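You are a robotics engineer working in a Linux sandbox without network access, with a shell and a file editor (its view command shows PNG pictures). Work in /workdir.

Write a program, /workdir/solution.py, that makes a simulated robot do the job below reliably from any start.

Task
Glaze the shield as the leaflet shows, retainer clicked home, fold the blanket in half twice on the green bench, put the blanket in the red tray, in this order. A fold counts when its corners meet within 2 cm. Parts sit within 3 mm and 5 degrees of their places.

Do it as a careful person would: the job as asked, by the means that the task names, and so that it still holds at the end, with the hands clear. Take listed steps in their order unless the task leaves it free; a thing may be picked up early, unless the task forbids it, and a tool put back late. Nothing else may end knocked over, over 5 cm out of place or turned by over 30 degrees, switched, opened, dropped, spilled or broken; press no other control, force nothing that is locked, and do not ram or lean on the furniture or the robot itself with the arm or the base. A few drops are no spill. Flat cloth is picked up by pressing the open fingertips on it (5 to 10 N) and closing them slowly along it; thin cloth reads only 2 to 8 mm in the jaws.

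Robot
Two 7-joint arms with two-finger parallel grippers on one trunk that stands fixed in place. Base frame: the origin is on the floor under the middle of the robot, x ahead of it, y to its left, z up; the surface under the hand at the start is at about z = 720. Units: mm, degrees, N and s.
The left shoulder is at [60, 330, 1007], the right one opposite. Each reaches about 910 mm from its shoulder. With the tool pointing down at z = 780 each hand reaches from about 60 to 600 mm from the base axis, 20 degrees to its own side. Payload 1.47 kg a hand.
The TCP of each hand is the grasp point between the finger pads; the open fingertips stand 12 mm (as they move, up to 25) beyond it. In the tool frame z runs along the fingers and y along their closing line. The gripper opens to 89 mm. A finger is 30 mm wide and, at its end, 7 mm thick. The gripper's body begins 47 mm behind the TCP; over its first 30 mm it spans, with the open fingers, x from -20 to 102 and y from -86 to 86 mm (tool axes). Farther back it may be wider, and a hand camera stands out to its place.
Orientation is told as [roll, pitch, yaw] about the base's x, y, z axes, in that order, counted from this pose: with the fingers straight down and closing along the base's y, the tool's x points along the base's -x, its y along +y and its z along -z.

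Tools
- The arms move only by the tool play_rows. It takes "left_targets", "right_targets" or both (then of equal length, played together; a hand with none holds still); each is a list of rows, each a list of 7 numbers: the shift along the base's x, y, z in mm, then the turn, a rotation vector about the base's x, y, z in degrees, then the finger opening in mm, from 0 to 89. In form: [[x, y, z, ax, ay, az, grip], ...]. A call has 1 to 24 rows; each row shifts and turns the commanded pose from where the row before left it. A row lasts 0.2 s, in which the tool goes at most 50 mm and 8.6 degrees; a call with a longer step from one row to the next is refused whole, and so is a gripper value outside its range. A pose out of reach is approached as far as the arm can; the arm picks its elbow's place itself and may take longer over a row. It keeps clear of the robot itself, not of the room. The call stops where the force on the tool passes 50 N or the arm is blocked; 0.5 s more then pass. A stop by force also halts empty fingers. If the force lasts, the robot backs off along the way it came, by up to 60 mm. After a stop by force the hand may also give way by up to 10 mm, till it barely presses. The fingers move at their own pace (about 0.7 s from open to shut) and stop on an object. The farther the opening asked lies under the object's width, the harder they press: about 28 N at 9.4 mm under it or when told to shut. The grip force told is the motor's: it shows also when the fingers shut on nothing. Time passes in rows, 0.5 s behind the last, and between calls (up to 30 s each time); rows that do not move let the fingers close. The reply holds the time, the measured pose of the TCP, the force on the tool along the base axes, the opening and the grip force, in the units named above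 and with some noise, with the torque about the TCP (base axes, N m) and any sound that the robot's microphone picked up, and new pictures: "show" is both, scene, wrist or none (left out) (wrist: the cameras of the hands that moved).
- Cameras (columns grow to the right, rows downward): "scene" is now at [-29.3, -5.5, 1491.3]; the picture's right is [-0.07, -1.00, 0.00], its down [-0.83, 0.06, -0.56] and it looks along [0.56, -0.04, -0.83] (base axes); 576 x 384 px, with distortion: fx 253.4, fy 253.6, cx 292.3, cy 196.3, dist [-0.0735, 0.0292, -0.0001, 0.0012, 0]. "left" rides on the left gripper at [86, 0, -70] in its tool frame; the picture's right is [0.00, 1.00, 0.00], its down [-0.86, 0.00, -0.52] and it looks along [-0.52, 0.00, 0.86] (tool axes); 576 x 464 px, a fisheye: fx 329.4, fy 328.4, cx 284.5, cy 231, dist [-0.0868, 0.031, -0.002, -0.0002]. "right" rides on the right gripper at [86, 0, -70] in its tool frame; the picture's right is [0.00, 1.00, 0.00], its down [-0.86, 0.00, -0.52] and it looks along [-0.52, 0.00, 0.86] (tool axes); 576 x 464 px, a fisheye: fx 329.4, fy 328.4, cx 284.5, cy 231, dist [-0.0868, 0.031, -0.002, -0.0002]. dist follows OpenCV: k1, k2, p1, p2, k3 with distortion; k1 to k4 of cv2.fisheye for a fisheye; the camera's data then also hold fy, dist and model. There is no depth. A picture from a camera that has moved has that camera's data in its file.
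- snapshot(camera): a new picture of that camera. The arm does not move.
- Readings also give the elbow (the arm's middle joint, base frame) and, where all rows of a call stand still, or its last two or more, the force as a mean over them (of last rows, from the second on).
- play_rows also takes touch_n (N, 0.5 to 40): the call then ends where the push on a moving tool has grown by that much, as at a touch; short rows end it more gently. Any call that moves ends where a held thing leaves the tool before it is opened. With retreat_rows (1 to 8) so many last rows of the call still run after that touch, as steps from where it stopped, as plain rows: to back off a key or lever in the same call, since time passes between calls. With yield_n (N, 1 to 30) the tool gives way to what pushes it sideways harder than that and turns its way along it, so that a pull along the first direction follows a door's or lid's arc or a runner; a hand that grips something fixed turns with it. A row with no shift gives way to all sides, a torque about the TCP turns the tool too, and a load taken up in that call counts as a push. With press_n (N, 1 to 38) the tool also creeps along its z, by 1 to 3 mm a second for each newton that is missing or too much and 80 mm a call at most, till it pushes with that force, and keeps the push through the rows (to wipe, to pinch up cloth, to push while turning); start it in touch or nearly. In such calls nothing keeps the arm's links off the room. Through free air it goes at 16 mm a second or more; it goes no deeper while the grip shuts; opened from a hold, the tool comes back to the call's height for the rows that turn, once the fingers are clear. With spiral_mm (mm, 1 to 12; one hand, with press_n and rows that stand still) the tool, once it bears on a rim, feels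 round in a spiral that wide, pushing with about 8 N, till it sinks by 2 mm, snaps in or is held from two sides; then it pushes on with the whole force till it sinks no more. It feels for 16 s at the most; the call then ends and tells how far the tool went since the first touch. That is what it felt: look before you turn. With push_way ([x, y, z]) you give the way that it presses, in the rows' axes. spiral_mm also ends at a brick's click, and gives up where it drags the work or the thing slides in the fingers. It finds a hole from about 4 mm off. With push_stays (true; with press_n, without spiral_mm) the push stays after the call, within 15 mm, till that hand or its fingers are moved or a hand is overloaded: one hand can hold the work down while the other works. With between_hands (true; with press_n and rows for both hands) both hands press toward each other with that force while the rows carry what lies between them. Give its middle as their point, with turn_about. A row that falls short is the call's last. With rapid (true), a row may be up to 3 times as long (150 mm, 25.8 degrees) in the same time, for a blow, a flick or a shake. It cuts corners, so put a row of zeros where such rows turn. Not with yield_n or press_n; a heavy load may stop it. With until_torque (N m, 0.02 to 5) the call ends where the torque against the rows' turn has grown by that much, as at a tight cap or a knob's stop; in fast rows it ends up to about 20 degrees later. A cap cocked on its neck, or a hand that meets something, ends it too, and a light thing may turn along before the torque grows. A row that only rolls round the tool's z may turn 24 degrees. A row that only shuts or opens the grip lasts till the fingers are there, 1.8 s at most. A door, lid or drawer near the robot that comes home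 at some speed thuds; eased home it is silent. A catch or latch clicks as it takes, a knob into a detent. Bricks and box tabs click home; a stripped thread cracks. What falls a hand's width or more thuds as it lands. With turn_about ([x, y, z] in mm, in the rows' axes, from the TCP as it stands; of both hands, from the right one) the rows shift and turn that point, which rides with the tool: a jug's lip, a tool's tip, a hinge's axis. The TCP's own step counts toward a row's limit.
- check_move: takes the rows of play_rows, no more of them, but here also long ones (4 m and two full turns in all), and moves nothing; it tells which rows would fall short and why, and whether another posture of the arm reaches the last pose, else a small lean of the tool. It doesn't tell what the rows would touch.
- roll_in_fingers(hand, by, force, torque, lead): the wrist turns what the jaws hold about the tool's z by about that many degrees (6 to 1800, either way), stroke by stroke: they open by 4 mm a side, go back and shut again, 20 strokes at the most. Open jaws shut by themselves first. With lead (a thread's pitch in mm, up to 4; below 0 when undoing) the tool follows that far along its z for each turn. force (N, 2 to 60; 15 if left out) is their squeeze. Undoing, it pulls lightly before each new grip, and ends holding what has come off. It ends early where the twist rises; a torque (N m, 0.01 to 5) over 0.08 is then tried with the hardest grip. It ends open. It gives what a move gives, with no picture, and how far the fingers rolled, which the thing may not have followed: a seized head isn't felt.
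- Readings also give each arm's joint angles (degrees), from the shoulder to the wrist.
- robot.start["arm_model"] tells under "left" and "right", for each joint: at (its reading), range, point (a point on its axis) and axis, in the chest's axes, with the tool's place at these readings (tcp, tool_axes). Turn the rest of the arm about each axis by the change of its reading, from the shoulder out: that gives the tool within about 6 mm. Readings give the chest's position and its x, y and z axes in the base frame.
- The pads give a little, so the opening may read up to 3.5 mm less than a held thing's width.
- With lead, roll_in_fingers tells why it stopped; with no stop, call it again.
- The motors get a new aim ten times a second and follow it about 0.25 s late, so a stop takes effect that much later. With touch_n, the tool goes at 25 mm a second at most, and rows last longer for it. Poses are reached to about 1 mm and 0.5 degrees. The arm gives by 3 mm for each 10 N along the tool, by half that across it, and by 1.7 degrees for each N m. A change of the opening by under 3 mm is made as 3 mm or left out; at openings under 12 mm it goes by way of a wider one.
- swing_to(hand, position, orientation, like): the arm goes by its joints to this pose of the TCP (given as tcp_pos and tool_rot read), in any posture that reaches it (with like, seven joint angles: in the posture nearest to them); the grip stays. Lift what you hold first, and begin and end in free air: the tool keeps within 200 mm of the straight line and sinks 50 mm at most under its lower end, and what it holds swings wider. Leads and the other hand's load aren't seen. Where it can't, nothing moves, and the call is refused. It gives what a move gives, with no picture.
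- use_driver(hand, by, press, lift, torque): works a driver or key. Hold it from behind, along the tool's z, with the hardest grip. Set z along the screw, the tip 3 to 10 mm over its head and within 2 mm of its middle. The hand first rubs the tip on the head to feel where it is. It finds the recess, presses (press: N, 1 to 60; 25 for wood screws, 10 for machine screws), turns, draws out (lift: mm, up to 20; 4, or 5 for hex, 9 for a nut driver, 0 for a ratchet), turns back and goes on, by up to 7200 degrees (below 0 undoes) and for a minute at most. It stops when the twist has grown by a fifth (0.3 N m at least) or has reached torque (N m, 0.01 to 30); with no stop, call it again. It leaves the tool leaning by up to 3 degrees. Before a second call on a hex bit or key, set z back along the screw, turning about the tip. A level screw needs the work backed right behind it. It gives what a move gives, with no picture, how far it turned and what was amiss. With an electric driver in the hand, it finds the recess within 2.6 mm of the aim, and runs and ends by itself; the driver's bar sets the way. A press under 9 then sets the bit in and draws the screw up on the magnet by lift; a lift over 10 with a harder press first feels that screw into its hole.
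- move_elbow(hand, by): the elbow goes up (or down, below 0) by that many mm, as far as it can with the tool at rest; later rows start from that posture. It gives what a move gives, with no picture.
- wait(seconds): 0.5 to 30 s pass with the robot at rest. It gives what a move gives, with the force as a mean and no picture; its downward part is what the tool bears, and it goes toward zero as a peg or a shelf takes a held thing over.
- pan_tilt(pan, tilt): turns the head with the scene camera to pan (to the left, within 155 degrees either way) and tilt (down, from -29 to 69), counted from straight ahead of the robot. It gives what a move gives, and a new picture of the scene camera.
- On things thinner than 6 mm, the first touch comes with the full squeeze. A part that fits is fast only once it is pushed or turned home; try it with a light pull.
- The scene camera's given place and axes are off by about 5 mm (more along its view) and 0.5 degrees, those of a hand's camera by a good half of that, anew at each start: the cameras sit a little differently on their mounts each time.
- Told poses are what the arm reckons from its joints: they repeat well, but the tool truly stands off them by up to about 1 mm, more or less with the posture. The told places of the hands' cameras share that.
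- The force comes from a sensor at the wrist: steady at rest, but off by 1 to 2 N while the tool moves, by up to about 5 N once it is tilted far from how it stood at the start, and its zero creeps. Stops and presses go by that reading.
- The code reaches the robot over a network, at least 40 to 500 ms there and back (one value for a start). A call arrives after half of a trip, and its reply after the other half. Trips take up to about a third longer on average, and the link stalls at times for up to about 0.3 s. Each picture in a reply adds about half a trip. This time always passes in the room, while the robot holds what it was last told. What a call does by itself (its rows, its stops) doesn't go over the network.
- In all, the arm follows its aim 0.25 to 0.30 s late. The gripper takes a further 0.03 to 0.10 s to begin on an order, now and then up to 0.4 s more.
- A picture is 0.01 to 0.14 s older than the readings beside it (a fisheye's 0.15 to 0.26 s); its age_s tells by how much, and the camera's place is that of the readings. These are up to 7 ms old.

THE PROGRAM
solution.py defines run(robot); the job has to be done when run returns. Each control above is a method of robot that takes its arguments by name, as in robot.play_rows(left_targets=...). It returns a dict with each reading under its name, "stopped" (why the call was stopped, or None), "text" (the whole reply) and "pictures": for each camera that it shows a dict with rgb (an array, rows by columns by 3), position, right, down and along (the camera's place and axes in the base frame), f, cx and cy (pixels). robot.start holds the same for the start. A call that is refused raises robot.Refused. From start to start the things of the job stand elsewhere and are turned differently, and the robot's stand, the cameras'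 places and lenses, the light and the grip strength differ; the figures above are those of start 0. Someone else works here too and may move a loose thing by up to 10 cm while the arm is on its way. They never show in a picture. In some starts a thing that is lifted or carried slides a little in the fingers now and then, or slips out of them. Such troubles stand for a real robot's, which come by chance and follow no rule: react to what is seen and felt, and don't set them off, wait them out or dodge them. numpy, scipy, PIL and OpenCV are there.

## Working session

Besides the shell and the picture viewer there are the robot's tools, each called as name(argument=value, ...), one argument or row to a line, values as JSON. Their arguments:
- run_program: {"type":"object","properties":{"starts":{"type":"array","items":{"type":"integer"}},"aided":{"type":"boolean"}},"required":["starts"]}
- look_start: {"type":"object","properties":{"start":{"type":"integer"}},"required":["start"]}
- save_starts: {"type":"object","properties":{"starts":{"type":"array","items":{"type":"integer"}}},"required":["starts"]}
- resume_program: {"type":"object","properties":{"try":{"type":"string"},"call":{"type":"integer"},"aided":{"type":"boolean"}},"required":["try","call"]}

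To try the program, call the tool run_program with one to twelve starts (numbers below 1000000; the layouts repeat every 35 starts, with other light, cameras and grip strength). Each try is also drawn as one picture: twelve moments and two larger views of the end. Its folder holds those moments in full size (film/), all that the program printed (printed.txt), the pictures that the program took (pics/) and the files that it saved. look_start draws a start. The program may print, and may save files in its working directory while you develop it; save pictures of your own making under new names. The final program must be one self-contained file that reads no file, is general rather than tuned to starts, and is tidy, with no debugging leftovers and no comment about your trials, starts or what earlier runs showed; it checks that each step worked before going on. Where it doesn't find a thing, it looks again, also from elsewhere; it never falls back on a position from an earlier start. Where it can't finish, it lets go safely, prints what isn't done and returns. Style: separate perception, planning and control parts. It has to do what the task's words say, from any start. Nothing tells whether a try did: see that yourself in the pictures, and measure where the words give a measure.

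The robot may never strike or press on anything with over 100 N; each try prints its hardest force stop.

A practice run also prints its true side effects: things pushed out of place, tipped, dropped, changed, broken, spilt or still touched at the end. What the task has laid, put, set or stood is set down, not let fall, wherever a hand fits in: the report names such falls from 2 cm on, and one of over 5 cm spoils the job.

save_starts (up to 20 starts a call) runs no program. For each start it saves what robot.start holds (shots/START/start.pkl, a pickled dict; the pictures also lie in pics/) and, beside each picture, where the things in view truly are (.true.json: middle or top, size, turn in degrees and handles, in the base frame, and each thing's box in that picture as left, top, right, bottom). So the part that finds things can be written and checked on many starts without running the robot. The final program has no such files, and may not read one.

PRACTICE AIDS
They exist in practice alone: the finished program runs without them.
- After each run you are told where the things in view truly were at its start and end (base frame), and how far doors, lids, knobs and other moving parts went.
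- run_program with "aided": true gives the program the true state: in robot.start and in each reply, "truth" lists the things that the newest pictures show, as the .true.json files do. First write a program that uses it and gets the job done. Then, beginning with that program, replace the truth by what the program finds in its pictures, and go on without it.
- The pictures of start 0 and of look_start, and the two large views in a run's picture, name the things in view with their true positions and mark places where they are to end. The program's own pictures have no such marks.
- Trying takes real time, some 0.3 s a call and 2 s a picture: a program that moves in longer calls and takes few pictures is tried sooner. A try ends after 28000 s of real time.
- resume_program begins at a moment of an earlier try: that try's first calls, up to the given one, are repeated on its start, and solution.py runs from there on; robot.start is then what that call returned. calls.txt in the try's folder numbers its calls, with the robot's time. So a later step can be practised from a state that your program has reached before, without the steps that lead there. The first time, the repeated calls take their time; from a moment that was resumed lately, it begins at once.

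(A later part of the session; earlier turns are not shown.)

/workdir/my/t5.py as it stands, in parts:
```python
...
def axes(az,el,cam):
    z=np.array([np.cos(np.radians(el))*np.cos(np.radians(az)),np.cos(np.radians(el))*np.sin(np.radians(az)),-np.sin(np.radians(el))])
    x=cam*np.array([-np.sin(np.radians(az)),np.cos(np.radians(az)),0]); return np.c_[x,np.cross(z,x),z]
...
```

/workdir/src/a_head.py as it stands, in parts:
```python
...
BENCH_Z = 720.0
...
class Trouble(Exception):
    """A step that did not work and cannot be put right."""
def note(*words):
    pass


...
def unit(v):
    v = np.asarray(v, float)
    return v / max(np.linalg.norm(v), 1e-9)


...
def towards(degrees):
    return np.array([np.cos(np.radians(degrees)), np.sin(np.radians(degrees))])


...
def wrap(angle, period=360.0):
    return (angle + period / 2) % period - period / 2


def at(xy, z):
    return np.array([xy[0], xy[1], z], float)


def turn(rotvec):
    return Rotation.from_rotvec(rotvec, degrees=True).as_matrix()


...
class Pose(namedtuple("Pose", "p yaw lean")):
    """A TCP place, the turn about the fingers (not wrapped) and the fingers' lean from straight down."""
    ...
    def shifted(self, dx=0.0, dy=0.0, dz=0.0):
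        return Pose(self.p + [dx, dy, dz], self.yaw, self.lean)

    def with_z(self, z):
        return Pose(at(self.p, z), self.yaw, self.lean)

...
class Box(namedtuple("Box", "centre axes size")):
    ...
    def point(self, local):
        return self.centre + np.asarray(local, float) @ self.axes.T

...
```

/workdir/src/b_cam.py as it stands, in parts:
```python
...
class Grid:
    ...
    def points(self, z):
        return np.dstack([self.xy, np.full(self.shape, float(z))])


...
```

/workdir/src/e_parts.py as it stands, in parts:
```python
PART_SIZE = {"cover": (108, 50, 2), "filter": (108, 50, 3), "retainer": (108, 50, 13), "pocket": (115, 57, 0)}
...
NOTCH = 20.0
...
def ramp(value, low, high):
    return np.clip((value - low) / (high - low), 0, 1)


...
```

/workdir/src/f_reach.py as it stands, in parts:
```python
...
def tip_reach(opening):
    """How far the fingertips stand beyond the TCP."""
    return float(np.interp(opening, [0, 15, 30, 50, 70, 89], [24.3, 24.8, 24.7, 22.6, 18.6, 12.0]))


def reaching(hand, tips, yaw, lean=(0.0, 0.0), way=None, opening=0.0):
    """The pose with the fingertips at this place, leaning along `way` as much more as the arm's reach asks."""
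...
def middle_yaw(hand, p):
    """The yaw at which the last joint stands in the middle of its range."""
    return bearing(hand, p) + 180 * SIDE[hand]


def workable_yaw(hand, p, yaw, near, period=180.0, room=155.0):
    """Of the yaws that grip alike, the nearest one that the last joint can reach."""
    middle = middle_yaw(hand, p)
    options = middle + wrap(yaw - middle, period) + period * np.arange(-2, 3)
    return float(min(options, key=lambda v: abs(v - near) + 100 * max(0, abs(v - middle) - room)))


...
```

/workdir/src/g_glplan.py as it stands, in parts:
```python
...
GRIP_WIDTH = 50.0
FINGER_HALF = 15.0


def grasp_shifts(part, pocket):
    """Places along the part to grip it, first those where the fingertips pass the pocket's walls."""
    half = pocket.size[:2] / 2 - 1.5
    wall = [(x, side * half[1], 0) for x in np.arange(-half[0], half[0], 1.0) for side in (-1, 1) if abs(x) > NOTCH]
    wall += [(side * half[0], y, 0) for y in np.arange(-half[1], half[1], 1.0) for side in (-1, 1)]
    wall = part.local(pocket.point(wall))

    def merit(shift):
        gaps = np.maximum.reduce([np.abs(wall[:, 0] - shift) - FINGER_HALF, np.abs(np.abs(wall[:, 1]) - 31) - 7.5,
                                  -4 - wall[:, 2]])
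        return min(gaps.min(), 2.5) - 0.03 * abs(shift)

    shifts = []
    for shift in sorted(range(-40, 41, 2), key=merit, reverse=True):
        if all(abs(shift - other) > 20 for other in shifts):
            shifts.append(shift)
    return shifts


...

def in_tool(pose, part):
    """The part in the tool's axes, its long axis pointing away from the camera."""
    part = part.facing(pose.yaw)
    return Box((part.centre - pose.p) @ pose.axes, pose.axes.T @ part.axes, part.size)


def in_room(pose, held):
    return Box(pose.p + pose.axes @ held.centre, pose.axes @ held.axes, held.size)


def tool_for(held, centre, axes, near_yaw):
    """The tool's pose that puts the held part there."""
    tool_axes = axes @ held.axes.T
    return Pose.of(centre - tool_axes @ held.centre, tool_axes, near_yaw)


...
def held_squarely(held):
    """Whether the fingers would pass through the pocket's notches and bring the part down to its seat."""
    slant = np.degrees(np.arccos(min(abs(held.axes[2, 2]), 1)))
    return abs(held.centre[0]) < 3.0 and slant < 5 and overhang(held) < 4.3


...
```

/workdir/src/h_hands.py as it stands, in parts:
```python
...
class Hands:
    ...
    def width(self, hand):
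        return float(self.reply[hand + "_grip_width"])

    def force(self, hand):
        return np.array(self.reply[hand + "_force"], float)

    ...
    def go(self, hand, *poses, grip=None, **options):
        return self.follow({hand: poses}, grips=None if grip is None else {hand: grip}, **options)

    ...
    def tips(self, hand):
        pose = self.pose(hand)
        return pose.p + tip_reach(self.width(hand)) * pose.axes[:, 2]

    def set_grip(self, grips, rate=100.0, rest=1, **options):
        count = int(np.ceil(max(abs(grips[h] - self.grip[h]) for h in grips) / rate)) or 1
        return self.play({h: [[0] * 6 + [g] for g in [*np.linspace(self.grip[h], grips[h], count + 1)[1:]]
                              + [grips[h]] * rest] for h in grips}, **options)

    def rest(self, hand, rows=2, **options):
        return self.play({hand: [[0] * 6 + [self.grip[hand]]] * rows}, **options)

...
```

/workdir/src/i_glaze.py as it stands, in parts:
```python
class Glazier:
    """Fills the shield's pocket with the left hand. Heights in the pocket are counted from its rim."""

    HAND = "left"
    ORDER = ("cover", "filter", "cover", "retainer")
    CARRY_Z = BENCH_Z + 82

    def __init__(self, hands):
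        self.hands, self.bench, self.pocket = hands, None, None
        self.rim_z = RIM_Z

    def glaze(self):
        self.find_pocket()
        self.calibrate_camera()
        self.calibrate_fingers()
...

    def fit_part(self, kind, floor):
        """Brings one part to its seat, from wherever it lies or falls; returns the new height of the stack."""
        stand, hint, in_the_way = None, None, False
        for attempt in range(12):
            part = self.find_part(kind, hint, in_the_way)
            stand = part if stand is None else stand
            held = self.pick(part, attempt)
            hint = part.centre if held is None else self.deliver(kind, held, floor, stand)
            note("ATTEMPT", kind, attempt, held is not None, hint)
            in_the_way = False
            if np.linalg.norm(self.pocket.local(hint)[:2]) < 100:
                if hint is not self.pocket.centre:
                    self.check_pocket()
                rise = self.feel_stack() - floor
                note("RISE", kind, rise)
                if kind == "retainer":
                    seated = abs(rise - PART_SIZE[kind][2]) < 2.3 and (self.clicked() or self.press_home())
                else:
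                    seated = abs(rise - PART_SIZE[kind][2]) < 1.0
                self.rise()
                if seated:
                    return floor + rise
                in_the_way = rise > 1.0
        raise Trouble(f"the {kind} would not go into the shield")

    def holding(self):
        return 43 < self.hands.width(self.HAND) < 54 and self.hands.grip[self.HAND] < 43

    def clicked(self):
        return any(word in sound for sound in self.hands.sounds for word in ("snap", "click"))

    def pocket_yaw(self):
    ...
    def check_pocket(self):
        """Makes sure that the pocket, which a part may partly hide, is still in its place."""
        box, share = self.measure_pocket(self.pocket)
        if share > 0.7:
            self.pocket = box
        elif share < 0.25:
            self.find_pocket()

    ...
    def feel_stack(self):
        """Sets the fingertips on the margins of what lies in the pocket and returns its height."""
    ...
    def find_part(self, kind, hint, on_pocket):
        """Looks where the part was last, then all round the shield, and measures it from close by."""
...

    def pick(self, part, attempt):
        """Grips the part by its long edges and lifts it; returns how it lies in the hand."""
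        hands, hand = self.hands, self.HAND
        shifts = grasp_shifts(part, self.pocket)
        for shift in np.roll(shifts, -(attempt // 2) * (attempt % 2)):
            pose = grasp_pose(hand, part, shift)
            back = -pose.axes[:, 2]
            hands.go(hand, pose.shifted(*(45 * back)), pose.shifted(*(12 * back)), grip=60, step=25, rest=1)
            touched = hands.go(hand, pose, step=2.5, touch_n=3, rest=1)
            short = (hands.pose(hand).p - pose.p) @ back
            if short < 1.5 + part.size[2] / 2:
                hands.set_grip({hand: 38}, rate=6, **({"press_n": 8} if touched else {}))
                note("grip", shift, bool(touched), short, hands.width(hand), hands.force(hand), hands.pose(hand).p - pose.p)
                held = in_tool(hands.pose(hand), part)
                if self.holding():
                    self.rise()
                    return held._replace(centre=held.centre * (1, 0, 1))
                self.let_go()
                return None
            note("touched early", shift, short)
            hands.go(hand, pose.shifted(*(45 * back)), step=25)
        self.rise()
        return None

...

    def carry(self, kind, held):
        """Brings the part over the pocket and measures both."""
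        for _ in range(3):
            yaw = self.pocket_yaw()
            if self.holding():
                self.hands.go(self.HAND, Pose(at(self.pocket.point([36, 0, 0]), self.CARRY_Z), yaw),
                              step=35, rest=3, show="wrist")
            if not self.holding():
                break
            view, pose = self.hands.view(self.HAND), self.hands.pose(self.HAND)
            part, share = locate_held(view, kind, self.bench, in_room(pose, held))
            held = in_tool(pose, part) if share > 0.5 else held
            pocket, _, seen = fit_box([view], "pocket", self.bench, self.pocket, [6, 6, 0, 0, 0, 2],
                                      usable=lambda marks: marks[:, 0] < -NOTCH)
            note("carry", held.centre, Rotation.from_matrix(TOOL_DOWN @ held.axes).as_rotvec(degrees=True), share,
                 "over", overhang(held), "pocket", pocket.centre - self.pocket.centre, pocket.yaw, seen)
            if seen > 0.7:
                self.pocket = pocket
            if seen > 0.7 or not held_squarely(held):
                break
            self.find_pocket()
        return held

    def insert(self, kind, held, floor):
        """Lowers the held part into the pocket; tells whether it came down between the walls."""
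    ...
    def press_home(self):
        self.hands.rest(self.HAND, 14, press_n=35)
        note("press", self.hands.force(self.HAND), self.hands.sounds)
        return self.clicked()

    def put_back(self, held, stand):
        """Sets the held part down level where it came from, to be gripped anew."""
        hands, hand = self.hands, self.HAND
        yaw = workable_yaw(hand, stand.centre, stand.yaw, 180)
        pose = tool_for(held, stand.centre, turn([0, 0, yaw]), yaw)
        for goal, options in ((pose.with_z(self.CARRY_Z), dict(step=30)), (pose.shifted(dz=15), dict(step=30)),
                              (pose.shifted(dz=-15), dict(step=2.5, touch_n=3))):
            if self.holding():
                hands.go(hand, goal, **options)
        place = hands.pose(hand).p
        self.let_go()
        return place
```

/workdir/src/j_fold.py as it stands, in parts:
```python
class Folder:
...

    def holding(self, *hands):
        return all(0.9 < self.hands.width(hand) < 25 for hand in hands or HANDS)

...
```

View /workdir/my/a.png

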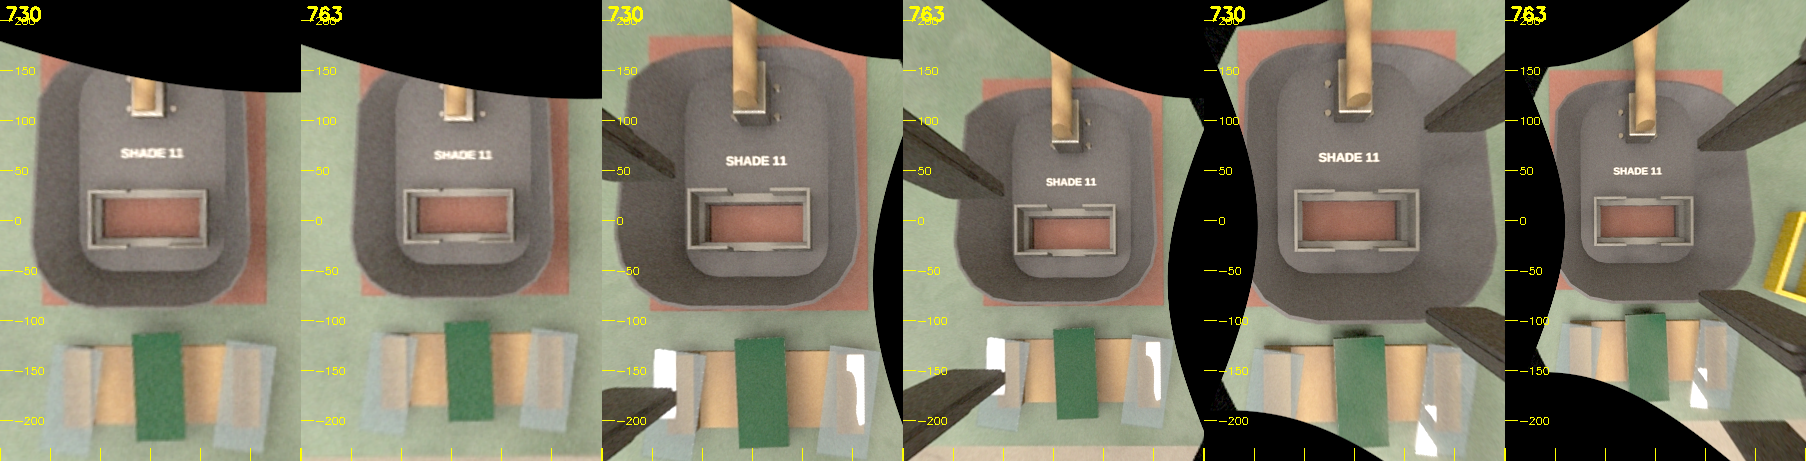

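```bash
cd /workdir; cp -r src/g_glplan.py src/i_glaze.py src/j_fold.py src/g_clplan.py src/d_outline.py src/old/ 2>/dev/null; ls -la src/old | head -3
python3 - <<'E'
import re
p='/workdir/src/g_glplan.py'; s=open(p).read()
a=s.index('def grasp_shifts'); b=s.index('def in_tool')
s=s[:a]+'''def beyond_shell(pocket, points):
    """How far outside the rim of the shield's hollow shell these points lie, seen from above."""
    along, back, _ = np.moveaxis(pocket.local(points) * (1, np.sign(pocket.axes[0, 1]), 1), -1, 0)
    along, back = np.abs(along) - 47, np.abs(back - 42) - 69
    return np.hypot(np.maximum(along, 0), np.maximum(back, 0)) + np.minimum(np.maximum(along, back), 0) - 55


def shield_height(pocket, points):
    """How high the shell and the pocket's walls stand under these points."""
    gap, local = beyond_shell(pocket, points), np.abs(pocket.local(points)[..., :2])
    on_wall = np.abs((local - pocket.size[:2] / 2).max(-1) + 1.5) < 2.0
    shell = np.where(gap < 3, BENCH_Z + 6 + 37 * ramp(gap, -32, 0), 0.0)
    return np.where(on_wall & (local[..., 0] > NOTCH), pocket.centre[2], shell)


def is_thin(part):
    return part.size[2] < 8


def on_stand(part, pocket):
    """Whether a lens lies level on its rib, with room under both its long edges."""
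    return (is_thin(part) and part.tilt < 4 and abs(part.centre[2] - STAND_Z) < 3.5
            and beyond_shell(pocket, part.centre) > 30)


def grasp_pose(hand, part, shift, sink, dip):
    """The fingers astride the part's long edges, `shift` from its middle and `sink` below its underside.

    With `dip` they lean about their closing line, so that a corner of each gets right down to the ground."""
    pitch = np.clip(np.degrees(np.arcsin(part.axes[2, 0])), -25, 25)
    uphill_back = part.yaw + 180 * (pitch > 0)
    middle = middle_yaw(hand, part.centre)
    yaw = workable_yaw(hand, part.centre, part.yaw, middle + wrap(uphill_back - middle) * (abs(pitch) > 8))
    lean = towards(part.yaw) * pitch * (abs(pitch) > 2) + towards(yaw) * dip
    pose = Pose(part.point([shift, 0, 0]) + at(towards(yaw), 0) * FINGER_HALF * (dip > 0), yaw, lean)
    sink += max((part.point([shift, side, -part.size[2] / 2]) - pose.p) @ pose.axes[:, 2] for side in (-25, 25))
    return pose.shifted(*(pose.axes[:, 2] * (sink - tip_reach(GRIP_WIDTH))))


def plan_grasps(hand, part, pocket):
    """Grips at which the fingers clear the shield, the best first."""
    thin, seated = is_thin(part), on_stand(part, pocket)
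    rolled = thin and part.tilt >= 4 and beyond_shell(pocket, part.centre) > 0
    dip = 15.0 * (thin and part.tilt < 4 and not seated)
    x, y = np.meshgrid(np.arange(-16, 16.1, 2), np.r_[-39:-24:1.0, 25:40:1.0])

    def clash(shift):
        pose = grasp_pose(hand, part, shift, 0.0 if thin else -8.0, dip)
        soles = pose.p + np.dstack([x, y, np.full(x.shape, tip_reach(GRIP_WIDTH))]) @ pose.axes.T
        return (shield_height(pocket, soles) - soles[..., 2]).max()

    def merit(shift):
        return -max(clash(shift), -3) - 0.03 * abs(shift) + 3 * (rolled and abs(shift) > 54)

    shifts = []
    for shift in sorted(range(-56, 57, 4), key=merit, reverse=True):
        if clash(shift) < 1.5 and all(abs(shift - other) > 20 for other in shifts):
            shifts.append(shift)
    sink = -5.0 if not thin else 2.0 if seated else 6.0
    return [grasp_pose(hand, part, shift, sink, dip) for shift in shifts[:3]]


def drag_shift(part, pocket, home):
    """The way to slide a part that cannot be gripped where it lies."""
    if beyond_shell(pocket, part.centre) < 0:
        return 25 * unit((pocket.centre - part.centre)[:2])
    if is_thin(part) and 8 < np.linalg.norm((home.centre - part.centre)[:2]) < 70:
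        return (home.centre - part.centre)[:2]
    ways = [towards(angle) for angle in range(0, 360, 15)]
    return 45 * max(ways, key=lambda way: beyond_shell(pocket, part.centre + at(10 * way, 0)))


'''+s[b:]
s=s.replace("FINGER_HALF = 15.0\n","FINGER_HALF = 15.0\nSTAND_Z = BENCH_Z + 13.0\n")
open(p,'w').write(s)

p='/workdir/src/i_glaze.py'; s=open(p).read()
a=s.index('    def fit_part'); b=s.index('    def holding')
s=s[:a]+'''    def fit_part(self, kind, floor):
        """Brings one part to its seat, from wherever it lies or falls; returns the new height of the stack."""
        home, hint, in_the_way, misses = None, None, False, 0
        for _ in range(self.ATTEMPTS):
            part = self.find_part(kind, hint, in_the_way)
            if home is None:
                self.stand = part if on_stand(part, self.pocket) else self.stand
                home = self.stand if is_thin(part) and self.stand is not None else part
            held = self.pick(part, misses, home)
            misses = misses + 1 if held is None else 0
            inserted = held is not None and self.deliver(kind, held, floor, home)
            hint, in_the_way = self.hands.tips(self.HAND), False
            note("ATTEMPT", kind, misses, held is not None, inserted, hint)
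            if inserted and kind == "retainer" and self.clicked():
                return floor + PART_SIZE[kind][2]
            if beyond_shell(self.pocket, hint) < 30:
                if not inserted:
                    self.check_pocket()
                rise = self.feel_stack() - floor
                note("RISE", kind, rise)
                if kind == "retainer":
                    seated = abs(rise - PART_SIZE[kind][2]) < 2.3 and self.press_home()
                else:
                    seated = abs(rise - PART_SIZE[kind][2]) < 1.0
                self.rise()
                if seated:
                    return floor + rise
                in_the_way = rise > 1.0
        raise Trouble(f"the {kind} would not go into the shield")

'''+s[b:]
s=s.replace('''        self.hands, self.bench, self.pocket = hands, None, None
''','''        self.hands, self.bench, self.pocket, self.stand = hands, None, None, None
''').replace('''    CARRY_Z = BENCH_Z + 82
''','''    CARRY_Z = BENCH_Z + 74
    ATTEMPTS = 20
''')
a=s.index('    def pick('); b=s.index('    def carry(')
s=s[:a]+'''    def pick(self, part, misses, home):
        """Grips the part by its long edges and lifts it a little; returns how it lies in the hand, or None."""
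        hands, hand = self.hands, self.HAND
        grasps = plan_grasps(hand, part, self.pocket)
        choice = misses % (len(grasps) + 1)
        if choice == len(grasps):
            self.drag(part, drag_shift(part, self.pocket, home))
            return None
        pose = grasps[choice]
        back = -pose.axes[:, 2]
        hands.go(hand, pose.shifted(*(55 * back)), pose.shifted(*(16 * back)), grip=60, step=25, rest=1)
        touched = hands.go(hand, pose, step=2.5, touch_n=3, rest=1)
        short = (hands.pose(hand).p - pose.p) @ back
        if short < 12:
            hands.set_grip({hand: 38}, rate=6, **({"press_n": 8} if touched else {}))
        note("grip", choice, len(grasps), part.local(pose.p), pose.lean, bool(touched), short, hands.width(hand), hands.force(hand))
        if self.holding():
            held = in_tool(hands.pose(hand), part)
            hands.go(hand, hands.pose(hand).shifted(dz=20), step=20)
            if self.holding():
                return held._replace(centre=held.centre * (1, 0, 1))
        self.let_go()
        return None

    def drag(self, part, shift):
        """Slides a part along under the shut fingertips."""
        hands, hand = self.hands, self.HAND
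        pose = reaching(hand, part.centre, workable_yaw(hand, part.centre, part.yaw, 180))
        hands.go(hand, pose.shifted(dz=50), pose.shifted(dz=14), grip=14, step=25, rest=1)
        hands.go(hand, pose.shifted(dz=-12), step=3, touch_n=3)
        hands.go(hand, hands.pose(hand).shifted(*shift), step=8, press_n=4)
        note("dragged", shift, hands.force(hand))
        self.rise()

    def rise(self):
        for least in (25, 0):
            pose = self.hands.pose(self.HAND)
            if least or pose.p[2] < self.CARRY_Z - 3:
                self.hands.go(self.HAND, pose.with_z(max(pose.p[2] + least, self.CARRY_Z)), step=25)

    def let_go(self):
        self.hands.set_grip({self.HAND: 58}, rate=10)
        self.rise()

    def convey(self, held, centre, yaw, **options):
        """Takes the held part, level and clear of the shell's rim, to above a place; it turns only there."""
        hands, hand = self.hands, self.HAND
        now = hands.pose(hand)
        start, z = in_room(now, held), self.CARRY_Z - tip_reach(GRIP_WIDTH) + held.size[2] / 2
        lengthwise = start.axes[:2, 0] * np.clip((centre - start.centre)[:2] @ start.axes[:2, 0], -45, 45)
        way = [now.shifted(dz=max(z - start.centre[2], 0))]
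        way += [tool_for(held, at(place, z), turn([0, 0, angle]), angle)
                for place, angle in ((start.centre[:2] + lengthwise, now.yaw), (centre, now.yaw), (centre, yaw))]
        hands.go(hand, *way, step=35, **options)

    def deliver(self, kind, held, floor, home):
        """Takes a held part into the pocket, and tells whether it went in; one held askew goes back home."""
        hands, hand = self.hands, self.HAND
        for _ in range(3):
            if self.holding() and held_squarely(held):
                held = self.carry(kind, held)
            if self.holding() and held_squarely(held):
                if self.insert(kind, held, floor):
                    hands.set_grip({hand: 58}, rate=10)
                    pose = hands.pose(hand)
                    self.pocket = self.pocket._replace(centre=at(in_room(pose, held).centre, self.rim_z))
                    if kind == "retainer":
                        self.rise()
                    else:
                        hands.go(hand, pose.with_z(self.rim_z + tip_reach(40) + 4))
                    return True
                self.rise()
        if self.holding():
            self.put_back(held, home)
        return False

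'''+s[b:]
s=s.replace('''                self.hands.go(self.HAND, Pose(at(self.pocket.point([36, 0, 0]), self.CARRY_Z), yaw),
                              step=35, rest=3, show="wrist")''','''                self.convey(held, self.pocket.point([36, 0, 0]), yaw, rest=3, show="wrist")''')
s=s.replace('''        self.hands.rest(self.HAND, 14, press_n=35)
''','''        self.hands.sounds.clear()
        self.hands.rest(self.HAND, 14, press_n=35)
''')
a=s.index('    def put_back(')
s=s[:a]+'''    def put_back(self, held, home):
        """Sets the held part down level where it came from, to be gripped anew."""
        hands, hand = self.hands, self.HAND
        now = hands.pose(hand)
        yaw = workable_yaw(hand, home.centre, home.yaw, now.yaw)
        pose = tool_for(held, home.centre, turn([0, 0, yaw]), yaw)
        if np.linalg.norm((pose.p - now.p)[:2]) > 50:
            self.convey(held, home.centre, yaw)
        if self.holding():
            hands.go(hand, pose.shifted(dz=22), pose.shifted(dz=10), step=25)
        if self.holding():
            hands.go(hand, pose.shifted(dz=-15), step=2.5, touch_n=3)
        self.let_go()
'''
open(p,'w').write(s)
E
grep -n "sounds" src/*.py | head; grep -h "TEXT" runs/010_start*/calls.log | sed 's/[0-9.-]\+/N/g' | sort | uniq -c | sort -rn | head -20; grep -h STOP runs/01[01]_start*/calls.log | sed 's/[0-9.-]\+/N/g' | cut -c1-150| sort | uniq -c | sort -rn | head
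```

```text
total 104
drwxr-xr-x 2 agent agent  4096 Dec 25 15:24 .
drwxr-xr-x 3 agent agent  4096 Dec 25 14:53 ..
src/h_hands.py:11:        self.mounts, self.sounds = {}, []
src/h_hands.py:30:            self.sounds.append(str(self.reply["heard"]))
src/i_glaze.py:57:        return any(word in sound for sound in self.hands.sounds for word in ("snap", "click"))
src/i_glaze.py:293:        self.hands.sounds.clear()
src/i_glaze.py:295:        note("press", self.hands.force(self.HAND), self.hands.sounds)
    115     TEXT stops so far: N, the hardest at N N
      2     TEXT heard: snap
    392     STOP stopped in row N (left hand): the force on the tool changed by as much as was asked; the commanded pose now lies on the row's line, as far al
     89     STOP stopped in row N (right hand): the force on the tool changed by as much as was asked; the commanded pose now lies on the row's line, as far a
     58     STOP stopped in row N (left hand): the held thing left the tool; the commanded pose is now the measured one
      5     STOP stopped in row N (left hand): the force on the tool passed its limit at N N (the readings are from after the stop); the commanded pose is now
      1     STOP stopped in row N (right hand): the force on the tool passed its limit at N N (the readings are from after the stop); the commanded pose is no
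```

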